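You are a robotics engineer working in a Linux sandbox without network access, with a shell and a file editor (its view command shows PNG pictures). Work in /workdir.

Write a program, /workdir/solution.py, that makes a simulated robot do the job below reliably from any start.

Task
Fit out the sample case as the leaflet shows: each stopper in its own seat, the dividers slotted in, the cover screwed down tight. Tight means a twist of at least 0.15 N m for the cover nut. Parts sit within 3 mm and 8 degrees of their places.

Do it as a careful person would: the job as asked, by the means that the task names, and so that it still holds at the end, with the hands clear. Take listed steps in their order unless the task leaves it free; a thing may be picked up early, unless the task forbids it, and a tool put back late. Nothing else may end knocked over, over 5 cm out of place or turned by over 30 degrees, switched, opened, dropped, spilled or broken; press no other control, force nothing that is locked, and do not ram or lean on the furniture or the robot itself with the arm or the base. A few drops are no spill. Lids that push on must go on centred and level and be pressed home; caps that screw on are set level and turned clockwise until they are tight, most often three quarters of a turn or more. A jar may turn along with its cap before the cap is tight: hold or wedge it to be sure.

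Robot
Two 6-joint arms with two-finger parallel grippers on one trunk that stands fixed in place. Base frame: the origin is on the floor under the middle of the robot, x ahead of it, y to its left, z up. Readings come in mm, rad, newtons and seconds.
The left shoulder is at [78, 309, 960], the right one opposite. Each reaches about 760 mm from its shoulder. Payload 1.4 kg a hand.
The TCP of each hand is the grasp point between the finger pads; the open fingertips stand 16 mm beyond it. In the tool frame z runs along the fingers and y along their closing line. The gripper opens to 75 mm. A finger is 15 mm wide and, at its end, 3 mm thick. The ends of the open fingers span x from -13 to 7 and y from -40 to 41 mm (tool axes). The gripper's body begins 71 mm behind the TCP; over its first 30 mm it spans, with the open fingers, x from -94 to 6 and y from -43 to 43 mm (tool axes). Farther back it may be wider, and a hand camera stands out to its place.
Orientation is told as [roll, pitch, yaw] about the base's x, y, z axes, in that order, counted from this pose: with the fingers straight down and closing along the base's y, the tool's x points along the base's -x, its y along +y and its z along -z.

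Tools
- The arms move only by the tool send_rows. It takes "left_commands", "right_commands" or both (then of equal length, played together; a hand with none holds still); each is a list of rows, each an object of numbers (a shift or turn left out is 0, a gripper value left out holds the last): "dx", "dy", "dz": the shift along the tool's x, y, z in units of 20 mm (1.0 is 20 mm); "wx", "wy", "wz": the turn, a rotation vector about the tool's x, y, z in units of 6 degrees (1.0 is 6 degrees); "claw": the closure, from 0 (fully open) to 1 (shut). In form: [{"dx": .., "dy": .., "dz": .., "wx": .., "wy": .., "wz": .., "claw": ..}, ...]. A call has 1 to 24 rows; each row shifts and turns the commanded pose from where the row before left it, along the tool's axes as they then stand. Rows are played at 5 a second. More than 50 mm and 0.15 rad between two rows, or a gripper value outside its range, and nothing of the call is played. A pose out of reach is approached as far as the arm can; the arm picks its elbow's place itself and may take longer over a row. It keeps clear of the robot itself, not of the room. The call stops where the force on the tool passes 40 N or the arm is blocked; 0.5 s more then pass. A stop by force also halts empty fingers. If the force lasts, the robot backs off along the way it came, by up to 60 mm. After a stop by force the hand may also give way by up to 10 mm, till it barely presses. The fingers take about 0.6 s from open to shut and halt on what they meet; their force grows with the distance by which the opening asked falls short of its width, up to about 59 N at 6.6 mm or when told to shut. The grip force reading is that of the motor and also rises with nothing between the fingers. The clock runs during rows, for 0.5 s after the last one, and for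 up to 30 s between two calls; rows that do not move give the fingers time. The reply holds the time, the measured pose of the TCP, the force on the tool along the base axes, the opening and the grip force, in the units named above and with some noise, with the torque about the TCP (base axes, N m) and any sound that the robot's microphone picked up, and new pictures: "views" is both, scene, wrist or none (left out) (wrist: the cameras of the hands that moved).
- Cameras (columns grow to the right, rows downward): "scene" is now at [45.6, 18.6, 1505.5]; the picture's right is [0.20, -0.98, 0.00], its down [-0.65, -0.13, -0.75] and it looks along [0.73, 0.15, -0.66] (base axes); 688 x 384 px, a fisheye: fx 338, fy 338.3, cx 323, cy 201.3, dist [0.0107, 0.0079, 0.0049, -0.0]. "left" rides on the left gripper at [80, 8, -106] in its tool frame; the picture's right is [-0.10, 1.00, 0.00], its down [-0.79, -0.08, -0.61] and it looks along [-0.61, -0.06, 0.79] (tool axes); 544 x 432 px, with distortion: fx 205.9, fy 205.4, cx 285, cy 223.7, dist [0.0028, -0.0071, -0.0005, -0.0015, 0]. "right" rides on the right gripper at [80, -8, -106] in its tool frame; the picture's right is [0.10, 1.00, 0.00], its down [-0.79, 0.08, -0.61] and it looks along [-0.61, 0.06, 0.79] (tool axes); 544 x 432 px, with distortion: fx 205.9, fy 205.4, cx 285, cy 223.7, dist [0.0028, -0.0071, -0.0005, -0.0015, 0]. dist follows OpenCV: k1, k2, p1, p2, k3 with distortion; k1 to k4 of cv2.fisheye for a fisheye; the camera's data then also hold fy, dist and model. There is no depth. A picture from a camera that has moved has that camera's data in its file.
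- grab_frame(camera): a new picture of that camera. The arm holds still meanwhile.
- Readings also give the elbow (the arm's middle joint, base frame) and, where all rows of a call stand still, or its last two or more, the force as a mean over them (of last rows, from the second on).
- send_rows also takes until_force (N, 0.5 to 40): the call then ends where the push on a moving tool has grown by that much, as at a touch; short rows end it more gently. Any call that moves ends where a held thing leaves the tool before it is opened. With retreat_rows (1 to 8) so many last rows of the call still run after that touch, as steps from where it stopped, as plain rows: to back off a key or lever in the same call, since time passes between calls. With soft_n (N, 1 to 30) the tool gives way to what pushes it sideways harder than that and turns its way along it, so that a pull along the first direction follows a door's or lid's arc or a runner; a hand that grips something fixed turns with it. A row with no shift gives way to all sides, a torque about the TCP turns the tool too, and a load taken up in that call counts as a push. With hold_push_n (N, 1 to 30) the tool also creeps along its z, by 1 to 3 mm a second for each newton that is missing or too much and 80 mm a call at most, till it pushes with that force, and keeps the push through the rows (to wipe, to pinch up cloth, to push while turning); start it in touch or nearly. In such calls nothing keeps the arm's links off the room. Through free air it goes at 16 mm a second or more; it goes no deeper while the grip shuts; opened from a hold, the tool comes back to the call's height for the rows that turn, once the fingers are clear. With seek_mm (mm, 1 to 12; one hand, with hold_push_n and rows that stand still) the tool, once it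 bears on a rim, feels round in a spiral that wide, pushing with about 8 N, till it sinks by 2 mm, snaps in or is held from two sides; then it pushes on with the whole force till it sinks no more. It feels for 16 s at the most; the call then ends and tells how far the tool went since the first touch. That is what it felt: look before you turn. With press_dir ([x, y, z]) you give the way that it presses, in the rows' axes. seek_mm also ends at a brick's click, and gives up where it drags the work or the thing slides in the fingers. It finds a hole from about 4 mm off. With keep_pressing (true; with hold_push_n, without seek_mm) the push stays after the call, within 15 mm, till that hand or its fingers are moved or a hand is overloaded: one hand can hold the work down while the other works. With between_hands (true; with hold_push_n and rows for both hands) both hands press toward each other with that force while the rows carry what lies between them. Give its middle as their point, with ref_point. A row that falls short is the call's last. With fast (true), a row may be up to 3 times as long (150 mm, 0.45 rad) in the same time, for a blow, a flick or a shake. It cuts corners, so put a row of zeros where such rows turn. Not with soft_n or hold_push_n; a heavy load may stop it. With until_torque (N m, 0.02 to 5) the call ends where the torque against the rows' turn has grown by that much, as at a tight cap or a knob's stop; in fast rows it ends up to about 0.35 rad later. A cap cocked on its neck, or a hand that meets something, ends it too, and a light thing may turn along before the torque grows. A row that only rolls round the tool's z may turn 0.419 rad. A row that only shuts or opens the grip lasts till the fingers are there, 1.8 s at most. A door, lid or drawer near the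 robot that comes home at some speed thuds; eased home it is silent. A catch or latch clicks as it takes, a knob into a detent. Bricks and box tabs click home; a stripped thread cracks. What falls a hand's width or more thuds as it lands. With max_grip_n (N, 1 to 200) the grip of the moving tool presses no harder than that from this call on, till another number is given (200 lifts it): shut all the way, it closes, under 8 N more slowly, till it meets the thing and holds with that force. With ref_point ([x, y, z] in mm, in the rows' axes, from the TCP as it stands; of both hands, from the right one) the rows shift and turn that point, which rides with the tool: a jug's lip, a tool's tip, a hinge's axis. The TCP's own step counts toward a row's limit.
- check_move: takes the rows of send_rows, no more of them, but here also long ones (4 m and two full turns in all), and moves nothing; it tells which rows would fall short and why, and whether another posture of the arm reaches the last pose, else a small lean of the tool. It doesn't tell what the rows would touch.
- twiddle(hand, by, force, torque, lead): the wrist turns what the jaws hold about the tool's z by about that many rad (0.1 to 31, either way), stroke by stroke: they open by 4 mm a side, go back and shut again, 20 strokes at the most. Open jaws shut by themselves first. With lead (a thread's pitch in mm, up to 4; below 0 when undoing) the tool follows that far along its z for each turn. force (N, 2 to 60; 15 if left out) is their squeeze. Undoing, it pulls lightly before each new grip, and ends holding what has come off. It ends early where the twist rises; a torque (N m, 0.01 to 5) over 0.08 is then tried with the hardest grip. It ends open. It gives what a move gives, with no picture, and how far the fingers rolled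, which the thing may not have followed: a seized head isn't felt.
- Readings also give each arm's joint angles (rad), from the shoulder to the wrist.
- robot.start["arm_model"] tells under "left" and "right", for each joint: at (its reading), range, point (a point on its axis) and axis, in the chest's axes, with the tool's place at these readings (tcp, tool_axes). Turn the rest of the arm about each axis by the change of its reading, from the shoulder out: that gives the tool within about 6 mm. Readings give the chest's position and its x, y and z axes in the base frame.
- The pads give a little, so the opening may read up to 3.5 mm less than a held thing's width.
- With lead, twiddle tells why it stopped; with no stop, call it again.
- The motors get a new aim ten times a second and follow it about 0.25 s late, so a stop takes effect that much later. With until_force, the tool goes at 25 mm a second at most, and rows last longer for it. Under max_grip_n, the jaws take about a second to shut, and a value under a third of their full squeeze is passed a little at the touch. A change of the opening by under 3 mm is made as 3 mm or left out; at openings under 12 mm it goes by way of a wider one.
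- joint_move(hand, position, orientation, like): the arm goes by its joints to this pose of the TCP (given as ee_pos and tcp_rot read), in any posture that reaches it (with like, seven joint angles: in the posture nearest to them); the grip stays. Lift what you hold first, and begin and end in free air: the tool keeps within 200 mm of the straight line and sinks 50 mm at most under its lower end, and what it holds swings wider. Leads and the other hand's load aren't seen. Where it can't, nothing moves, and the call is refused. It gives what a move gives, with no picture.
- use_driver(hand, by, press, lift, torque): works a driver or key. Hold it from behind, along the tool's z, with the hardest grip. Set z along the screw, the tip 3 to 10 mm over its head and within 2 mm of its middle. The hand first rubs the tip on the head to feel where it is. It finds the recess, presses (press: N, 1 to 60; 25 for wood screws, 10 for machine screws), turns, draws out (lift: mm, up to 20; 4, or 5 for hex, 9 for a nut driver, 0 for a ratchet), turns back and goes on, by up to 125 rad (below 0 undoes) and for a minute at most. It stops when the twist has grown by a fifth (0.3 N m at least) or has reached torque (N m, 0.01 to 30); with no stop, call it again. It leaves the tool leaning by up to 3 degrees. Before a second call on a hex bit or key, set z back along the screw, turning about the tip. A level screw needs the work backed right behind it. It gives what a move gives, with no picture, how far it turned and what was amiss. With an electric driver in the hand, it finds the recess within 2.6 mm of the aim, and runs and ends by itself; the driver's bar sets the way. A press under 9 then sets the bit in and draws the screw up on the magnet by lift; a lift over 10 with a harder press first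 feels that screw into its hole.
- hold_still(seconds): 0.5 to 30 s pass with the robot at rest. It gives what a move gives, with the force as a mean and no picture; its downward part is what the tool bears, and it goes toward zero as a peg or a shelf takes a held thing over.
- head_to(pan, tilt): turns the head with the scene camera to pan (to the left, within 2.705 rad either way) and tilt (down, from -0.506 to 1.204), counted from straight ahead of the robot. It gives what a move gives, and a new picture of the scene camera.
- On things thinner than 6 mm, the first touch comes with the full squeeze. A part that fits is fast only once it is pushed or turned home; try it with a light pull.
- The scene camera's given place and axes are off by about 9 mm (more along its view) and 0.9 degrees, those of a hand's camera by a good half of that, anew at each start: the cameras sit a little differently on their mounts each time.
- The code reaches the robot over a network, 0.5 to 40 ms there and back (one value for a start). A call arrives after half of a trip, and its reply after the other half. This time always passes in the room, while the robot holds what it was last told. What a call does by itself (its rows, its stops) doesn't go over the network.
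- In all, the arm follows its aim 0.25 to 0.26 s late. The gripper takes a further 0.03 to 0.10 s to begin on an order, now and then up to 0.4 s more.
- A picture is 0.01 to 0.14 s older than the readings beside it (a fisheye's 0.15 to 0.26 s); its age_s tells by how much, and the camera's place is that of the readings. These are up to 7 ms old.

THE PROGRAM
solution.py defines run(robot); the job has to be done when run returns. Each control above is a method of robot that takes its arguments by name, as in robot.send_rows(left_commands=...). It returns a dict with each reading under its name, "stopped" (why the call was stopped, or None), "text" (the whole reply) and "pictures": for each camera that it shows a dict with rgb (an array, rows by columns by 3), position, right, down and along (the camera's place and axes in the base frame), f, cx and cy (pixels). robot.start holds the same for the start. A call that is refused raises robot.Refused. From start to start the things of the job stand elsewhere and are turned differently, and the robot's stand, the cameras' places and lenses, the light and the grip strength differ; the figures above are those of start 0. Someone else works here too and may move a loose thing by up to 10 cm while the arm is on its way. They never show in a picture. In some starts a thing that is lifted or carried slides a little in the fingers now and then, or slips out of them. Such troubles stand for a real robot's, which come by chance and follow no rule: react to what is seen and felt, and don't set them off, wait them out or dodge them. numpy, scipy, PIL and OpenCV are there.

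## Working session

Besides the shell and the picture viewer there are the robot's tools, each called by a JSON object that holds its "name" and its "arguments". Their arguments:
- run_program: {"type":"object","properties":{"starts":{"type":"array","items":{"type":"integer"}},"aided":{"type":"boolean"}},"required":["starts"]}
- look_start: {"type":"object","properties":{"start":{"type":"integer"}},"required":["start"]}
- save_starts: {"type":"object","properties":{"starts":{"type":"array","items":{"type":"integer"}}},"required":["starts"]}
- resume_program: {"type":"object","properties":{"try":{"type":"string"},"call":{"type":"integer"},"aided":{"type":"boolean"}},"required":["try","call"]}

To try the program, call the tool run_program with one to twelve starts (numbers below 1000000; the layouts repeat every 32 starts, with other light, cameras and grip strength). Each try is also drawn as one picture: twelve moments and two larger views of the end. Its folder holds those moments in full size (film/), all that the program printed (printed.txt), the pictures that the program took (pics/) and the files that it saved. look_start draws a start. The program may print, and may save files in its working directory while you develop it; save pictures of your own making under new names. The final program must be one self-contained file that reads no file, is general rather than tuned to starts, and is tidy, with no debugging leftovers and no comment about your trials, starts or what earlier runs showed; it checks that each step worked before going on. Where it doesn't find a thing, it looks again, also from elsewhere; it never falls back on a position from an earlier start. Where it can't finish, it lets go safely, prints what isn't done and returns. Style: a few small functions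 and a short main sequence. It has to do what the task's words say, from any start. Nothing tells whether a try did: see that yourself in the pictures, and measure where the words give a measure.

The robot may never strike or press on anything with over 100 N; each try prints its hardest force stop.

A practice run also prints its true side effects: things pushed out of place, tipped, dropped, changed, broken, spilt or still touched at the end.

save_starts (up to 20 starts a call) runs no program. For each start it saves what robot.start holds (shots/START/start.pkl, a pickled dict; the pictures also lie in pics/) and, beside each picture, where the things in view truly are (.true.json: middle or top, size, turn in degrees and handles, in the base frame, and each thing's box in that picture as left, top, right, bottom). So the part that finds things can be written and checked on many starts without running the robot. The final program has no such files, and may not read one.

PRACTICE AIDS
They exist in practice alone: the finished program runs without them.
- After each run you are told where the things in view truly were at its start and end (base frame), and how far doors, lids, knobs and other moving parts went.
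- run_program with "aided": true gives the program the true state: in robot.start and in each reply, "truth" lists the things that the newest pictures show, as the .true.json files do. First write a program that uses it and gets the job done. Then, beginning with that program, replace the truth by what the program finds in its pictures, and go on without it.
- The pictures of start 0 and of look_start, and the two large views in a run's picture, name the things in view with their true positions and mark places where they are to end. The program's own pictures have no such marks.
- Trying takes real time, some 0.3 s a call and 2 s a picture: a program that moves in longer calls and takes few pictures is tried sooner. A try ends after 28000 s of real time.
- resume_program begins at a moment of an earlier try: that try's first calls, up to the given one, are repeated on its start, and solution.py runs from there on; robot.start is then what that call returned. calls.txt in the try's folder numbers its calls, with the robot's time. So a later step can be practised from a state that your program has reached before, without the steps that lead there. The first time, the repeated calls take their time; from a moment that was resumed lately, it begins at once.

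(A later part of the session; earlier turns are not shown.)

```bash
cd /workdir && wc -l src/*.py dev/*.py && cat src/10_arm.py src/20_vision.py
```

```text
   112 src/10_arm.py
   315 src/20_vision.py
   129 src/30_models.py
   182 src/40_motion.py
   165 src/50_bench.py
   386 src/60_steps.py
    82 dev/ba.py
    42 dev/base.py
    38 dev/cal.py
    18 dev/dv.py
    24 dev/e1.py
    46 dev/e2.py
    24 dev/e3.py
    26 dev/e4.py
    52 dev/e5.py
    31 dev/e6.py
    46 dev/e7.py
    73 dev/hooks.py
    34 dev/kin.py
    19 dev/lay.py
    15 dev/m.py
    14 dev/mont.py
   152 dev/old_arm.py
    19 dev/r1.py
    18 dev/vis.py
    11 dev/x1.py
    12 dev/x2.py
     8 dev/x3.py
    13 dev/x4.py
     6 dev/x5.py
     6 dev/x6.py
    26 dev/x7.py
     4 dev/x8.py
    13 dev/x9.py
    12 dev/zoom.py
  2173 total
from itertools import accumulate, product, takewhile

import cv2
import numpy as np
from scipy.ndimage import gaussian_filter1d, map_coordinates
from scipy.optimize import least_squares
from scipy.spatial import ConvexHull
from scipy.spatial.transform import Rotation

TABLE = 740.0
DOWN = np.diag([-1.0, 1.0, -1.0])
UP = np.array([0.0, 0, 1])


class Trouble(Exception):
    """A step that could not be done."""


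def frame(p=(0, 0, 0), R=np.eye(3)):
    T = np.eye(4)
    T[:3, :3], T[:3, 3] = R, p
    return T


def turn(v):
    return cv2.Rodrigues(np.asarray(v, float))[0]


def angle(R):
    return Rotation.from_matrix(R[:3, :3]).as_rotvec()


def flat(x, y, z, yaw=0.0):
    return frame((x, y, z), turn((0, 0, np.radians(yaw))))


def heading(v):
    return np.degrees(np.arctan2(v[1], v[0]))


def put(T, points):
    return np.asarray(points, float) @ T[:3, :3].T + T[:3, 3]


def moved(T, shift):
    return frame(T[:3, 3] + shift, T[:3, :3])


def tool(p, azimuth, lean, roll=0.0):
    """The hand at p, its fingers leaning from straight down toward the azimuth."""
    R = turn((0, 0, np.radians(azimuth))) @ turn((0, -np.radians(lean), 0)) @ DOWN
    return frame(p, R @ turn((0, 0, -np.radians(roll))))


def tips_at(p, azimuth, lean):
    """The hand with the lower edge of its fingertips level with p, and their middle over it."""
    return tool(p + 5.5 * np.sin(np.radians(lean)) * UP, azimuth, lean) @ frame((0, 0, -16))


def between(A, B, s):
    return frame(A[:3, 3] + s * (B[:3, 3] - A[:3, 3]), A[:3, :3] @ turn(s * angle(A[:3, :3].T @ B[:3, :3])))


inv = np.linalg.inv
norm = np.linalg.norm


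# ---------------------------------------------------------------- the arms' geometry

UPPER, FORE, CROOK, WRIST, TOOL = 264.0, np.hypot(60, 245), np.arctan2(60, 245), 74.0, np.array([44, 0, 166.2])
LOW, HIGH = np.array([-2.5, -1.5, 0.45, -1.5, 0.07, -2.02]), np.array([2.5, 2.0, 3.0, 1.5, 3.07, 2.02])


class Linkage:
    """The geometry of one arm. The left one is the right one's mirror image."""

    def __init__(self, side):
        self.side, self.sign = side, 1 if side == "right" else -1
        self.base = np.array([60, -300 * self.sign, 960.0])

    def links(self, q):
        s = self.sign
        steps = [(self.base, (0, 0, s * q[0])), ((20, 0, 0), (0, q[1], 0)), ((0, 0, UPPER), (0, q[2], 0)),
                 ((-60, 0, 245), (0, q[3], 0)), ((0, 0, WRIST), (s * (q[4] - np.pi / 2), 0, 0)),
                 ((0, 0, 0), (0, 0, s * q[5])), (TOOL, (0, 0, 0))]
        return list(accumulate((frame(p, turn(v)) for p, v in steps), np.matmul))

    def fk(self, q):
        return self.links(q)[-1]

    def jacobian(self, q, point=None):
        *links, tcp = self.links(q)
        axes = [T[:3, k] * s for T, k, s in zip(links, (2, 1, 1, 1, 0, 2), (self.sign, 1, 1, 1, self.sign, self.sign))]
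        arms = (tcp[:3, 3] if point is None else point) - np.array(links)[:, :3, 3]
        return np.vstack([np.cross(axes, arms).T, np.transpose(axes)])

    def ik(self, T):
        """Joint angles for a pose; too far a pose gives an elbow angle below its limit."""
        x, y, z = T[:3, 3] - T[:3, :3] @ TOOL - self.base
        swing = np.arctan2(y, x)
        R = turn((0, 0, -swing)) @ T[:3, :3]
        pitch, wag, roll = np.arctan2(R[0, 2], R[2, 2]) % (2 * np.pi), -np.arcsin(R[1, 2]), np.arctan2(R[1, 0], R[1, 1])
        r, z = np.hypot(x, y) - 20 - WRIST * np.sin(pitch), z - WRIST * np.cos(pitch)
        bend = np.arccos(np.clip((r * r + z * z - UPPER ** 2 - FORE ** 2) / (2 * UPPER * FORE), -1, 1))
        lift = np.arctan2(r, z) - np.arctan2(FORE * np.sin(bend), UPPER + FORE * np.cos(bend))
        elbow = bend + CROOK
        return np.array([self.sign * swing, lift, elbow, pitch - lift - elbow, self.sign * wag + np.pi / 2, self.sign * roll])

    @staticmethod
    def slack(q):
        """How far the joints stay from their limits, in rad."""
        return min((q - LOW).min(), (HIGH - q).min())


# ---------------------------------------------------------------- seeing
# Things are unions of convex bodies. Their outlines are fitted to the colour edges of a picture.

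COLOURS = dict(table=(196, 180, 142), wood=(105, 58, 38), felt=(28, 56, 38), slot=(55, 30, 20), brass=(170, 120, 35),
               board=(56, 55, 60), cork=(190, 135, 85), pale=(200, 160, 110), brown=(135, 80, 45),
               black=(26, 24, 24), ply=(195, 148, 88), steel=(105, 98, 92), hand=(62, 60, 60),
               glass=(180, 175, 150), haze=(118, 116, 108), other=(90, 80, 70))
NAMES = list(COLOURS)


def tone(rgb):
    """Brightness and two hues, in which shading counts for little."""
    return np.log(np.asarray(rgb, np.float32) + 10) @ np.float32([[0.12, 0.8, 0.3], [0.12, -0.8, 0.3], [0.12, 0, -0.6]])


TONES = tone([COLOURS[name] for name in NAMES])


class Body:
    def __init__(self, points, colour, trust=1.0):
        hull = ConvexHull(points)
        self.corners, self.colour, self.trust = hull.points[hull.vertices], NAMES.index(colour), trust
        self.middle = (self.corners.min(0) + self.corners.max(0)) / 2
        self.radius = norm(self.corners - self.middle, axis=1).max()
        self.planes = np.unique(hull.equations.round(6), axis=0)
        pairs = [(i, j, np.delete(hull.simplices[i], k)) for i, row in enumerate(hull.neighbors)
                 for k, j in enumerate(row) if i < j and hull.equations[i, :3] @ hull.equations[j, :3] < 0.99999]
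        self.faces = hull.equations[[(i, j) for i, j, _ in pairs]]
        self.edges = hull.points[[ends for _, _, ends in pairs]]

    def outline(self, eye):
        facing = self.faces[..., :3] @ eye + self.faces[..., 3] > 0
        return self.edges[facing[:, 0] != facing[:, 1]]

    def hit(self, eye, rays):
        """How far each ray goes before it meets the body."""
        far = np.full(len(rays), np.inf)
        to = self.middle - eye
        near = np.flatnonzero(to @ to - (rays @ to) ** 2 < self.radius ** 2)
        slope = rays[near] @ self.planes[:, :3].T + 1e-12
        cross = -(self.planes[:, :3] @ eye + self.planes[:, 3]) / slope
        enter, leave = np.where(slope < 0, cross, 0).max(1), np.where(slope > 0, cross, np.inf).min(1)
        far[near] = np.where(enter < leave, enter, np.inf)
        return far


class Thing:
    """A rigid thing. It may ride on another one, its base: a stopper on the tray, a nut in the hand."""

    def __init__(self, name, bodies, **traits):
        self.name, self.bodies, self.base, self.local = name, bodies, None, np.eye(4)
        self.seen, self.match, self.round, self.play = 0.0, 0.0, False, None
        self.__dict__.update(traits)

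    pose = property(lambda self: self.base.pose @ self.local if self.base else self.local)
    place = property(lambda self: self.pose[:3, 3])
    yaw = property(lambda self: heading(self.pose[:3, 0]))
    corners = property(lambda self: np.vstack([body.corners for body in self.bodies]))

    def at(self, pose):
        self.local = inv(self.base.pose) @ pose if self.base else pose
        return self

    def on(self, base, local=None, play=None):
        """Lets the thing ride on a base; play is the spread of its pose there, if it sits loosely."""
        pose = self.pose if local is None else base.pose @ local
        self.base, self.play = base, play
        return self.at(pose)

    def rides(self, other):
        return self is other or bool(self.base) and self.base.rides(other)

    def doubt(self, mm):
        """The spread of a shift by that much over its base, and of a turn that moves its outline as far."""
        return on_table(mm, 0 if self.round else min(np.degrees(mm / norm(self.corners[:, :2], axis=1).max()), 4))

    def gap(self, points):
        """About how near the points come to the thing; below 0 if one is inside."""
        local, corners = put(inv(self.pose), points), self.corners
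        local = local[np.all((local > corners.min(0) - 30) & (local < corners.max(0) + 30), 1)]
        return min((local @ b.planes[:, :3].T + b.planes[:, 3]).max(1).min(initial=30) for b in self.bodies)


class View:
    """A picture, and the pose of its camera."""

    def __init__(self, picture, pose=None):
        self.data, self.rgb = picture, picture["rgb"].astype(np.float32)
        axes = np.transpose([picture[k] for k in ("right", "down", "along")])
        self.pose = frame(picture["position"], turn(angle(axes))) if pose is None else pose
        self.tones = cv2.GaussianBlur(tone(self.rgb), (0, 0), 0.7)
        if picture["model"] == "fisheye":       # the head's camera is the paler one
            self.tones *= np.float32([1.2, 1.65, 1.65])

    def pixels(self, points):
        c, (k1, k2, k3, k4, *_) = put(inv(self.pose), points), self.data["dist"]
        x, y = np.moveaxis(c[..., :2] / np.maximum(c[..., 2:], 1.0), -1, 0)
        r2 = np.clip(x * x + y * y, 1e-12, 5)
        if self.data["model"] == "fisheye":
            t = np.arctan(np.sqrt(r2))
            k = t * (1 + k1 * t ** 2 + k2 * t ** 4 + k3 * t ** 6 + k4 * t ** 8) / np.sqrt(r2)
            x, y = x * k, y * k
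        else:
            k = 1 + k1 * r2 + k2 * r2 ** 2
            x, y = x * k + 2 * k3 * x * y + k4 * (r2 + 2 * x * x), y * k + k3 * (r2 + 2 * y * y) + 2 * k4 * x * y
        return np.stack([self.data["f"] * x + self.data["cx"], self.data["fy"] * y + self.data["cy"]], -1)

    def sample(self, image, uv):
        uv = uv.astype(np.float32)
        return cv2.remap(image, uv[..., 0], uv[..., 1], cv2.INTER_CUBIC, borderMode=cv2.BORDER_REPLICATE)

    def cast(self, things, points):
        """For the ray to each point: the number of the first body met, and its distance."""
        rays = points - self.pose[:3, 3]
        rays /= norm(rays, axis=1)[:, None]
        far = np.array([body.hit(put(inv(t.pose), self.pose[:3, 3]), rays @ t.pose[:3, :3])
                        for t in things for body in t.bodies])
        return np.where(np.isfinite(far.min(0)), far.argmin(0), -1), far.min(0)

    def colours(self, things, points):
        """What is expected in the direction of each point."""
        palette = np.array([body.colour for t in things for body in t.bodies] + [NAMES.index("other")])
        return palette[self.cast(things, points.reshape(-1, 3))[0]].reshape(points.shape[:-1])

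    def shows(self, points):
        uv, size = self.pixels(points), np.array(self.rgb.shape[1::-1])
        return np.all((uv > 4) & (uv < size - 5), -1) & (put(inv(self.pose), points)[..., 2] > 20)

    def outlines(self, things, wanted, gap=3.0):
        """Points on the visible outlines of the wanted things, with what is expected at either side."""
        eye, f, found = self.pose[:3, 3], self.data["f"], []
        bodies = [(t, body) for t in things for body in t.bodies]
        for number, (thing, body) in enumerate(bodies):
            if thing in wanted and body.trust:
                ends = put(thing.pose, body.outline(put(inv(thing.pose), eye)))
                rays = (ends - eye) / norm(ends - eye, axis=2)[..., None]
                length = np.r_[0, np.cumsum(norm(rays[:, 1] - rays[:, 0], axis=1))] * f
                at = np.arange(gap / 2, length[-1], gap)
                edge = np.searchsorted(length, at) - 1
                share = ((at - length[edge]) / np.diff(length)[edge])[:, None]
                points = ends[edge, 0] * (1 - share) + ends[edge, 1] * share
                out = np.cross(points - eye, ends[edge, 1] - ends[edge, 0])
                out *= (np.sign(out @ (eye - put(thing.pose, body.middle))) / norm(out, axis=1))[:, None]
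                found.append(np.c_[points, out, np.full(len(at), number)])
        found = np.vstack(found)
        found = found[self.shows(found[:, :3])]
        points, out, number = found[:, :3], found[:, 3:6], found[:, 6].astype(int)
        far = norm(points - eye, axis=1)
        nudge = out * (far / f)[:, None]
        first, depth = self.cast(things, np.vstack([points + k * nudge for k in (-0.2, -1.2, 0.4, 1.8)]))
        first, depth = first.reshape(4, -1), depth.reshape(4, -1)
        colours = np.array([body.colour for _, body in bodies] + [NAMES.index("other")])[first]
        good = (first[0] == number) & (colours[1] == colours[0]) & (colours[2] == colours[3]) \
            & (colours[2] != colours[0]) & (depth[2:].min(0) > far - 0.04 * far)
        owners = np.array([wanted.index(t) if t in wanted else -1 for t, _ in bodies])
        trust = np.array([body.trust for _, body in bodies])
        return points[good], out[good], owners[number[good]], trust[number[good]], colours[0, good], colours[2, good]

    def edges(self, points, out, inside, outside, reach):
        """How like the expected edge the picture is, at each whole pixel across the outline."""
        uv = self.pixels(points)
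        along = self.pixels(points + np.cross(out, points - self.pose[:3, 3]) * 0.002) - uv
        normal = along[:, ::-1] * [1, -1] / norm(along, axis=1)[:, None]
        normal *= np.sign(((self.pixels(points + 0.3 * out) - uv) * normal).sum(1))[:, None]
        line = uv[:, None] + normal[:, None] * np.arange(-reach - 1, reach + 2)[:, None]
        tones = self.sample(self.tones, line)
        change, wanted = tones[:, 2:] - tones[:, :-2], TONES[outside] - TONES[inside]
        size = norm(wanted, axis=1)[:, None]
        rise = np.maximum(np.einsum("nlc,nc->nl", change, wanted / size), 0)
        rise *= rise / (norm(change, axis=2) + 1e-3)
        peak = rise / (np.maximum(rise, np.maximum(np.roll(rise, 1, 1), np.roll(rise, -1, 1))) + 1e-6)
        return uv, normal, np.tanh((rise / (0.3 * size + 0.02)) ** 2) * peak ** 3

    def sharpen(self, uv, normal, offset):
        """The edge near each offset, to a fraction of a pixel."""
        steps = np.arange(-2.5, 2.6, 0.5)
        rgb = self.sample(self.rgb, uv[:, None] + normal[:, None] * (offset[:, None] + steps)[..., None])
        slope = np.einsum("nlc,nc->nl", rgb[:, 2:] - rgb[:, :-2], rgb[:, -2] - rgb[:, 1])
        weight = np.maximum(slope - 0.5 * slope.max(1)[:, None], 0) + 1e-6
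        return offset + weight @ steps[1:-1] / weight.sum(1)


def twist(v):
    return frame(v[:3], turn(v[3:]))


def spread(mm, degrees):
    return np.r_[np.broadcast_to(mm, 3), np.radians(np.broadcast_to(degrees, 3))]


def on_table(mm, degrees):
    return spread((mm, mm, 0), (0, 0, degrees))


def fit(view, things, loose, wanted=None, hand=None, sway=np.zeros(6)):
    """Moves the loose things ({thing: spread}), and sways the camera along with its hand,
    until the outlines of the wanted things lie on the picture's edges. Tells what share of them does."""
    wanted = list(wanted or loose)
    scale = np.concatenate([sway] + list(loose.values()))
    free, pivot = np.flatnonzero(scale), frame((hand or view).pose[:3, 3])
    camera, grip, starts = view.pose, hand and hand.pose, [thing.local for thing in loose]

    def apply(x):
        v = np.zeros(len(scale))
        v[free] = x * scale[free]
        shift = pivot @ twist(v[:6]) @ inv(pivot)
        view.pose = shift @ camera
        if hand:
            hand.at(shift @ grip)
        for thing, start, own in zip(loose, starts, v[6:].reshape(-1, 6)):
            thing.local = start @ twist(own)

    def slopes(points, out, owner, uv, normal):
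        pull = out * (((view.pixels(points + 0.1 * out) - uv) * normal).sum(1) / 0.1)[:, None]
        movers = [(pivot, -1.0 * np.array([not t.rides(hand) for t in wanted]))]
        movers += [(thing.pose, np.array([t.rides(thing) for t in wanted])) for thing in loose]
        parts = [np.c_[pull @ T[:3, :3], np.cross(points - T[:3, 3], pull) @ T[:3, :3]] * follows[owner, None]
                 for T, follows in movers]
        return (np.hstack(parts) * scale)[:, free]

    x, rng = np.zeros(len(free)), np.random.default_rng(0)
    for stage in range(4):
        points, out, owner, trust, inside, outside = view.outlines(things, wanted, 3.0 if stage else 4.0)
        if len(points) < 6:
            apply(0 * x)
            for thing in wanted:
                thing.seen = thing.match = 0.0
            return 0.0
        uv, normal, _ = view.edges(points, out, inside, outside, 0)
        J = slopes(points, out, owner, uv, normal)
        doubt = max(np.percentile(norm(J, axis=1), 80) / (1, 3.5, 99, 99)[stage], 1.0)
        reach = int(min(2.5 * doubt + 3, 60))
        score = view.edges(points, out, inside, outside, reach)[2]
        if stage < 2:
            x = x + search(score * trust[:, None], J, x, doubt, 1 / (1, 3.5)[stage], rng)
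        else:
            close = score * np.exp(-(np.arange(-reach, reach + 1) / 2.5) ** 2)
            offset, weight = view.sharpen(uv, normal, close.argmax(1) - reach), close.max(1) * trust
            step = np.zeros(len(x))
            for width in (2.0, 1.2, 0.8, 0.6, 0.6):
                w = weight / (1 + ((offset - J @ step) / width) ** 2) ** 2
                info = (J.T * w) @ J + np.eye(len(x))
                step = np.linalg.solve(info, (J.T * w) @ offset - x)
            x = x + step
        apply(x)
    hits = (close.max(1) > 0.25) & (np.abs(offset - J @ step) < 1.2)
    for k, thing in enumerate(wanted):
        thing.seen = trust[owner == k].sum()
        thing.match = (trust * hits)[owner == k].sum() / (thing.seen + 3)
    telling = np.abs(J) / np.abs(J).max(0).clip(1e-9) * trust[:, None]
    weakest = ((hits @ telling + 0.5) / (telling.sum(0) + 1)).min()
    log("      m %.2f w %.2f" % (hits @ trust / (trust.sum() + 3), weakest))  # DEV
    return (hits @ trust / (trust.sum() + 3) + weakest) / 2


def search(score, J, x, doubt, width, rng):
    """The step that puts most outline points on edges: tries many, then narrows down around the best."""
    reach, rows = score.shape[1] // 2, np.arange(len(score))
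    best = np.zeros((1, len(x)))
    for blur in np.geomspace(max(doubt / 3, 0.8), 0.8, 6):
        soft = np.tanh(gaussian_filter1d(score, blur, axis=1, mode="constant") * blur * 2)
        soft[:, [0, -1]] = 0
        if len(best) == 1:
            tries = rng.normal(size=(1500, len(x))) * 1.2 * width
        else:
            shape = np.linalg.cholesky(inv(J.T @ J / len(J) / blur ** 2 * len(x) / 2 + np.eye(len(x)) * 4 / width ** 2))
            tries = np.repeat(best, 50, 0) + rng.normal(size=(50 * len(best), len(x))) @ shape.T
        tries = np.vstack([best, tries])
        at = np.clip(np.rint(tries @ J.T).astype(int) + reach, 0, 2 * reach)
        worth = soft[rows, at].sum(1) - (0.5 + 0.002 * len(rows)) * ((x + tries) ** 2).sum(1)
        best = tries[np.argsort(-worth)[:12]]
    return best[0]


def grid(centre, half, step, z):
    xs, ys = (c + np.arange(-(h // step), h // step + 1) * step for c, h in zip(centre, np.broadcast_to(half, 2)))
    return np.stack(np.broadcast_arrays(xs[:, None], ys[None], z), -1)


def likeness(view, things, points):
    """How like each known colour the picture is at the points, the light being judged by the table."""
    table = grid((600, 0), (200, 560), 12, TABLE)
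    table = table[view.shows(table) & (view.colours(things, table) == NAMES.index("table"))]
    tint = np.median(view.sample(view.tones, view.pixels(table[None]))[0], 0) - TONES[0] if len(table) else 0
    off = (view.sample(view.tones, view.pixels(points)) - tint)[..., None, :] - TONES
    return np.float32(1 / (1 + ((off / (0.13, 0.13, 0.13)) ** 2).sum(-1)))


def spot(view, things, thing, centre, half, yaws, z=TABLE, count=1):
    """The poses in an area at which a thing, and what rides on it, best explains the picture's colours."""
    parts, others = [t for t in things if t.rides(thing)], [t for t in things if not t.rides(thing)]
    size = max(norm(put(inv(thing.pose) @ t.pose, t.corners), axis=1).max() for t in parts) + 30
    step, before = min(size / 22, 5.0), thing.local
    patch, area = grid(centre, size, step, z), grid(centre, np.add(half, size), step, z)
    like, behind = likeness(view, others, area), view.colours(others, area)
    open_ = np.float32(view.shows(area) & (behind != NAMES.index("hand")))
    explained = np.take_along_axis(like, behind[..., None], -1)[..., 0]
    mean = lambda image, mask: cv2.matchTemplate(image * open_, np.float32(mask / mask.sum()), cv2.TM_CCORR)
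    scores = []
    for yaw in yaws:
        thing.at(flat(*centre[:2], z, yaw))
        labels = view.colours(parts, patch)
        inside = ~np.isin(labels, (NAMES.index("other"), NAMES.index("glass")))
        rim = cv2.dilate(np.uint8(inside), np.ones((7, 7))) > cv2.dilate(np.uint8(inside), np.ones((3, 3)))
        gain = sum(mean(like[..., k] - explained, labels == k) * np.mean(labels[inside] == k) for k in set(labels[inside]))
        scores.append(gain + 0.5 * mean(explained - 0.6, rim))
    thing.local, scores, found = before, np.array(scores), []
    places = area[len(patch) // 2:, len(patch) // 2:][:scores.shape[1], :scores.shape[2]]
    for _ in range(count):
        k, i, j = np.unravel_index(scores.argmax(), scores.shape)
        found.append((scores[k, i, j], flat(*places[i, j], yaws[k])))
        scores[:, norm(places - places[i, j], axis=2) < 24] = -1
    return found
```

```bash
cd /workdir && cat src/30_models.py src/40_motion.py
```

```text
# ---------------------------------------------------------------- what the things are like (mm)
# A thing's origin is the middle of its foot. The case's x is its short axis; a divider's x is its normal.

FLOOR, WALL, STUD_TOP, BOARD, SHEET = 8.4, 46.4, 60.3, 8.0, 3.0
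RING, BOX = 4.0, 10.0       # the heights of the seats' rims
STUDS = [(x, y) for y in (158, -158) for x in (55, -55)]
SLOTS = (90, 30, -30, -90)
RACK_PLACES = (-54, -18, 18, 54)


def block(xs, ys, zs, colour, bevel=0.2, trust=1.0):
    corners = np.array([(x, y, z) for x in xs for y in ys for z in zs], float)
    inward = -np.sign(corners - corners.mean(0)) * bevel
    return Body(np.vstack([corners + inward * keep for keep in 1 - np.eye(3)]), colour, trust)


def drum(foot, top, zs, colour, pose=np.eye(4), trust=1.0, bevel=0.9, sides=24):
    """A cylinder or cone about z, from its diameters."""
    profile = [(foot / 2 - bevel, zs[0]), (foot / 2, zs[0] + bevel), (top / 2, zs[1] - bevel), (top / 2 - bevel, zs[1])]
    around = np.arange(sides) * 2 * np.pi / sides
    return Body(put(pose, [(r * np.cos(a), r * np.sin(a), z) for r, z in profile for a in around]), colour, trust)


def make_table():
    return Thing("table", [block((340, 1000), (-600, 600), (TABLE - 30, TABLE), "table", trust=0)])


def make_tray():
    return Thing("tray", [block((-69.5, 69.5), (-124.3, 124.3), (0, BOARD), "board", 0.7)])


def make_case(stoppers):
    bodies = [block((-78, 78), (-166, 166), (0, FLOOR - 0.1), "wood", 1.1),
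              block((-68, 68), (-148, 148), (2, FLOOR), "felt", 0.01, 0)]
    for s in (-1, 1):
        bodies += [block((s * 72, s * 78), (-166, 166), (FLOOR - 2, WALL), "wood", 0.6),
                   block((-78, 78), (s * 152, s * 166), (FLOOR - 2, WALL), "wood", 0.6),
                   block((s * 68, s * 73), (-152, 152), (FLOOR - 0.3, WALL), "wood"),
                   block((-72, 72), (s * 148, s * 153), (FLOOR - 0.3, WALL), "wood"),
                   block((-2.4, 2.4), (s * 147.9, s * 149), (FLOOR, WALL - 3), "slot", 0.01, 0.5)]
        bodies += [block((s * 67.9, s * 69), (y - 2.4, y + 2.4), (FLOOR, WALL - 3), "slot", 0.01, 0.5) for y in SLOTS]
    for stopper in stoppers:
        (x, y, _), rim = stopper.corners.max(0) + 3.5, (FLOOR - 1, FLOOR + (RING if stopper.round else BOX))
        body = drum(2 * x, 2 * x, rim, "felt", bevel=0.1) if stopper.round else block((-x, x), (-y, y), rim, "felt")
        bodies.append(Body(body.corners + stopper.seat[:3, 3] - FLOOR * UP, "felt", 0))
    return Thing("case", bodies)


def make_stud():
    return Thing("stud", [drum(4.8, 4.8, (-1, STUD_TOP - WALL), "brass", sides=12)], round=True)


def lying_cork(name, length, width, colour, home, seat):
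    axis = frame((0, 0, width / 2), turn((0, np.pi / 2, 0)))
    return Thing(name, [drum(width, width, (-length / 2, length / 2), colour, axis)], width=width, hold=width / 2 - 4,
                 home=flat(-36, home, BOARD), seat=flat(-35, seat, FLOOR))


def upright_stopper(name, foot, top, height, home, seat, head=0, colour="cork"):
    bodies = [drum(foot, foot, (0, head), colour), drum(top, top, (head - 1, height), "pale")] if head else \
        [drum(foot, top, (0, height), colour)]
    return Thing(name, bodies, width=top if head else (foot + top) / 2, hold=max(head + 3.5, height - 18), round=True,
                 home=flat(36, home, BOARD), seat=flat(35, seat, FLOOR))


def make_stoppers():
    """In the leaflet's order: the lying corks, then the upright stoppers."""
    return [lying_cork("long wine cork", 53.8, 25, "pale", -51, 120),
            lying_cork("natural wine cork", 44.8, 24, "cork", 102, 60),
            lying_cork("fat sparkling cork", 47.8, 30, "cork", -102, 0),
            lying_cork("dark granule cork", 43.6, 23, "brown", 51, -60),
            lying_cork("short wine cork", 32.8, 22, "cork", 0, -120),
            upright_stopper("plastic-top stopper", 28.5, 19.5, 31.5, 0, 120, 12.2, "black"),
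            upright_stopper("wood-top stopper", 33.6, 19.5, 33.7, -102, 60, 14.4, "wood"),
            upright_stopper("jar bung", 40, 35.7, 25.4, 102, 0),
            upright_stopper("metal-top stopper", 30.5, 19.5, 32.6, 51, -60, 13.4, "brass"),
            upright_stopper("tapered flask cork", 22, 18.3, 33.1, -51, -120)]


def make_rack(name, half, clip, places):
    clips = [block((x + s * 2.5, x + s * 8.3), (y - 8, y + 8), (BOARD - 1, 19.7), "black", 0.7)
             for x in places for s in (-1, 1) for y in (-clip, clip)]
    return Thing(name, [block((-half[0], half[0]), (-half[1], half[1]), (0, BOARD), "steel", 0.7)] + clips)


def make_long_divider():
    ends = [-151.5] + [y + s * 2.4 for y in SLOTS[::-1] for s in (-1, 1)] + [151.5]
    bodies = [block((-2, 2), ys, (0, 37), "ply") for ys in zip(ends[::2], ends[1::2])]
    return Thing("long divider", bodies + [block((-2, 2), (-151.5, 151.5), (0, 18.5), "ply")],
                 width=4, half=151.5, hold=112)


def make_short_divider():
    bodies = [block((-2, 2), (s * 2.4, s * 71.5), (0, 37), "ply") for s in (-1, 1)]
    return Thing("short divider", bodies + [block((-2, 2), (-71.5, 71.5), (18.5, 37), "ply")],
                 width=4, half=71.5, hold=40)


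def make_cover(colour="glass"):
    return Thing("cover", [block((-8, 8), (-30, 30), (SHEET, 25.1), "wood", 3),
                           block((-78, 78), (-166.2, 166.2), (0, SHEET), colour)], width=16, seat=flat(0, 0, WALL))


def make_nut():
    return Thing("cover nut", [drum(25.3, 25.3, (2.8, 11), "brass", bevel=0.7), drum(14, 14, (0, 4), "brass", trust=0),
                               drum(6.6, 6.6, (10, 11.02), "slot", trust=0.5, bevel=0.01, sides=12)],
                 width=25.3, round=True)


FINGER = [(16, -5.2, 0, 2.8), (2.5, -18.9, 0.3, 5.2), (-10.2, -28, 0.6, 7.5), (-45, -65, 4, 21.8), (-62, -80, 3, 27)]


def hand_bodies(opening):
    """FINGER gives sections along the tool's z: the far edge's x, and the y of the inner and the outer face."""
    bodies = [Body([(x, s * (y + opening / 2), z) for z, far, *ys in FINGER[a:b] for x in (5.5, far) for y in ys], "hand", trust)
              for s in (-1, 1) for a, b, trust in ((0, 3, 1), (2, 4, 1), (3, 5, 0))]
    return bodies + [block((-94, 9), (-62, 62), (-120, -57), "hand", trust=0)]


def hand_points(opening):
    """Points all over the fingers, the palm and the camera's housing."""
    zs = np.r_[16:-20:-3, -20:-63:-7]
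    far, inner, outer = (np.interp(-zs, [-row[0] for row in FINGER], [row[k] for row in FINGER]) for k in (1, 2, 3))
    points = [np.c_[5.5 + (far - 5.5) * share, s * (y + opening / 2), zs]
              for share in (0, 0.33, 0.67, 1) for y in (inner, outer) for s in (-1, 1)]
    palm = [(x, y, z) for x in (-94, -40, 9) for y in (-55, 0, 55) for z in (-62, -100)]
    return np.vstack(points + [palm, np.array(list(np.ndindex(2, 2, 2))) * [34, 54, 34] + [68, -27, -130]])


# ---------------------------------------------------------------- moving an arm with soft, sticky joints

LAG = np.array([4.5, 21, 14, 11, 9, 8]) / 1000      # how far a sliding joint trails its command
BIAS = np.array([0, -2, -2, -2, 0, 0]) / 1000       # the command that leaves a joint unloaded
STICK = np.array([10, 27, 17, 13, 10, 12]) / 1000   # the short pulse that just makes a joint slip
STIFFNESS = np.array([80, 80, 80, 10, 10, 10]) * 1000.0
CLEAR = TABLE + 115                                 # the height at which a hand passes over everything


class Arm(Linkage):
    """The hand is truly at drift @ fk(q + offsets) @ tip, and its camera at hand @ eye."""

    def __init__(self, robot, side):
        super().__init__(side)
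        self.robot, self.hand = robot, Thing("hand", [])
        self.offsets, self.tip, self.drift = np.zeros(6), np.eye(4), np.eye(4)
        self.stick, self.q, self.backlash = np.array([STICK, STICK]), np.zeros(6), np.zeros(6)
        self.read(robot.start)
        self.eye = inv(self.reading) @ View(robot.start["pictures"][side]).pose
        self.sync()

    pose = property(lambda self: self.hand.pose)

    def true(self, q):
        return self.drift @ self.fk(q + self.backlash + self.offsets) @ self.tip

    def solve(self, T):
        return self.ik(inv(self.drift) @ T @ inv(self.tip)) - self.offsets - self.backlash

    def room(self, T):
        return self.slack(self.solve(T))

    def facing(self, p, lean, roll=0.0):
        return tool(p, heading(p - self.base), lean, self.sign * roll)

    def over(self, p, lean=0, roll=0.0):
        """The hand at p, leaning outward by at least that much and by as much as it takes to reach."""
        poses = [self.facing(p, more, roll) for more in range(lean, 58, 2)]
        return next((T for T in poses if self.room(T) > 0.2), poses[-1])

    def read(self, reply):
        R = Rotation.from_euler("xyz", reply[self.side + "_tcp_rot"]).as_matrix() @ DOWN
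        self.reading, self.opening = frame(reply[self.side + "_ee_pos"], R), reply[self.side + "_grip_width"]
        before, self.q, self.reply = self.q, self.ik(self.reading), reply
        self.backlash[0] = np.clip(self.backlash[0] + before[0] - self.q[0], -0.0025, 0.0025)
        self.hand.at(self.true(self.q))

    def view(self):
        view = View(self.robot.grab_frame(camera=self.side)["pictures"][self.side])
        self.hand.bodies, view.pose = hand_bodies(self.opening), self.pose @ self.eye
        return view

    def sync(self):
        """Makes the commanded pose known, by commanding the present one outright."""
        self.aim = self.reading
        rpy = Rotation.from_matrix(self.aim[:3, :3] @ DOWN).as_euler("xyz")
        self.read(self.robot.joint_move(hand=self.side, position=self.aim[:3, 3].tolist(), orientation=rpy.tolist()))

    def send(self, rows, **options):
        for k in range(0, len(rows), 24):
            self.read(self.robot.send_rows(**{self.side + "_commands": rows[k:k + 24]}, **options))
            if self.reply["stopped"]:
                why = self.reply["stopped"]
                self.sync()
                raise Trouble(f"the {self.side} arm was stopped: {why}")

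    def play(self, commands, **options):
        """Plays joint commands, one a row."""
        rows = []
        for q in commands:
            start, goal = self.aim, self.fk(np.clip(q, LOW - 0.05, HIGH + 0.03))
            whole = inv(start) @ goal
            n = int(max(norm(whole[:3, 3]) / 48, norm(angle(whole)) / 0.14)) + 1
            for k in range(n):
                pose = between(start, goal, (k + 1) / n)
                step, self.aim = inv(self.aim) @ pose, pose
                values = np.r_[step[:3, 3] / 20, np.degrees(angle(step)) / 6].tolist()
                rows.append(dict(zip(("dx", "dy", "dz", "wx", "wy", "wz"), values)))
        self.send(rows, **options)

    def jaws(self, opening, force=200):
        self.send([{"claw": float(np.clip(1 - opening / 75, 0, 1))}], max_grip_n=force)

    def follow(self, path, push=0.0, **options):
        """Follows joint angles, commanding ahead by what friction holds back, and pushing down with that force."""
        way = np.clip(np.diff(np.vstack([self.q, path]), axis=0) / 0.004, -1, 1)
        commands = list(path + BIAS + way * LAG - [self.jacobian(q)[2] * push / STIFFNESS for q in path])
        self.play(commands + commands[-1:], **options)

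    def line(self, goals, step):
        path, start = [], self.pose
        for goal in goals:
            whole = inv(start) @ goal
            n = int(max(norm(whole[:3, 3]), 300 * norm(angle(whole))) / step) + 1
            path += [self.solve(between(start, goal, (k + 1) / n)) for k in range(n)]
            start = goal

    def glide(self, *goals, step=15.0, **options):
        path = self.line(goals, step)
        if min(map(self.slack, path)) < -0.03:
            raise Trouble(f"the {self.side} arm can't reach {goals[-1][:3, 3].round()}")
        self.follow(path, **options)

    def raised(self, T, z):
        """The pose lifted to at least that height, and leant outward if it takes that."""
        T, outward = moved(T, UP * max(z - T[2, 3], 0)), np.cross(T[:3, 3] - self.base, UP)
        poses = [frame(T[:3, 3], turn(outward / norm(outward) * lean) @ T[:3, :3]) for lean in np.arange(0, 0.3, 0.02)]
        return next((P for P in poses if self.room(P) > 0.02), T)

    def travel(self, goal, clear=CLEAR, step=35.0):
        """Goes up, across and down."""
        self.drift = np.eye(4)
        self.sync()
        across = start, end = self.raised(self.pose, clear), self.raised(goal, clear)
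        if min(map(self.slack, self.line(across, step))) < 0:
            across = [self.raised(self.true(q), clear) for q in np.linspace(self.solve(start), self.solve(end), 12)]
        self.glide(*across, goal, step=step)

    def rest(self):
        self.travel(self.facing(np.array([300, -480 * self.sign, 950]), 10))

    def landing(self, goal, marks, joints):
        """Where the marks (points that ride with the hand) would land if only these joints moved:
        the joint angles, the sideways miss in mm and the tilt in degrees."""
        q = self.q.copy()
        for _ in range(4):
            T = self.true(q)
            J = np.array([self.jacobian(q + self.offsets, p) for p in put(T, marks)])
            miss, tilt = put(goal, marks) - put(T, marks), angle(goal @ inv(T))
            rows = np.vstack([*J[:, :2], *0.2 * J[:, 2:3], 30 * J[:, 2].mean(0), 15 * J[0, 3:]])
            wants = np.r_[miss[:, :2].ravel(), 0.2 * miss[:, 2], 30 * miss[:, 2].mean(), 15 * tilt]
            q[joints] += np.linalg.lstsq(rows[:, joints], wants)[0]
        return q, norm(miss[:, :2], axis=1).max(), np.degrees(norm(tilt))

    def nudge(self, change):
        """Moves joints a little by a short pulse, and learns how much of it their friction takes."""
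        start, way, size = self.q, np.sign(change), np.abs(change)
        side = (way > 0).astype(int), range(6)
        pulse = start + BIAS + way * (self.stick[side] + size + np.minimum(size * [0.6, 0, 0.2, 0.6, 0.6, 0.6], 0.007))
        self.play([pulse, pulse, start + BIAS + change])
        short = way * np.clip(start + change - self.q, -0.006, 0.006)
        self.stick[side] = np.clip(self.stick[side] + 0.5 * short, 0.4 * STICK, 2 * STICK)
        log("    nudge", change * 1000, (self.q - start) * 1000)  # DEV

    def height(self, goal, marks):
        return (put(self.pose, marks) - put(goal, marks))[:, 2].mean()

    def poise(self, goal, marks, within, above=0.0, tilt=1.2):
        """Sets the hand that far above the goal, such that lowering the shoulder alone lands the marks on it."""
        play = 1.2 + 0.25 * above
        levers = np.array([500, 500, 500, 240, 170, 44 + norm(marks, axis=1).max()])
        for _ in range(16):
            _, miss, lean = self.landing(goal, marks, [1])
            log("   poise %.2f %.2f h %.1f" % (miss, lean, self.height(goal, marks)))  # DEV
            if miss < within and lean < 1.5 * tilt and abs(self.height(goal, marks) - above) < play:
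                return True
            q, miss, lean = self.landing(goal, marks, [1, 3, 4, 5])
            if miss > 0.6 * within or lean > tilt:
                q = self.solve(goal)
            change = q - self.q - [0, above / norm(goal[:2, 3] - self.base[:2]), 0, 0, 0, 0]
            self.nudge(change * (np.abs(change) * levers > [0.7, 0.7 * play, 2, 0.4 * within, 0.3 * within, 0.3 * within]))
        return False

    def lower(self, goal, marks, beyond=0.0):
        """Lowers the shoulder alone to that far beyond the goal. Tells how high above the goal the marks stay."""
        q, start = self.landing(moved(goal, -beyond * UP), marks, [1])[0], self.q
        steps = int(abs(q[1] - start[1]) / 0.008) + 1
        way = np.sign(q - start) * (LAG + STICK) / 2
        self.play([start + (q - start) * min(k / steps, 1) + way + BIAS for k in range(1, steps + 2)])
        return self.height(goal, marks)

    def press(self, force, point):
        """Bears down on what lies under the point."""
        load = self.jacobian(self.q + self.offsets, point)[2] * -force / STIFFNESS
        push = self.q + BIAS + [0, LAG[1], 0, 0, 0, 0]
        self.play([push + load * share for share in (0.3, 0.7, 1, 1)])

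    def relax(self):
        self.play([self.q + BIAS])
```

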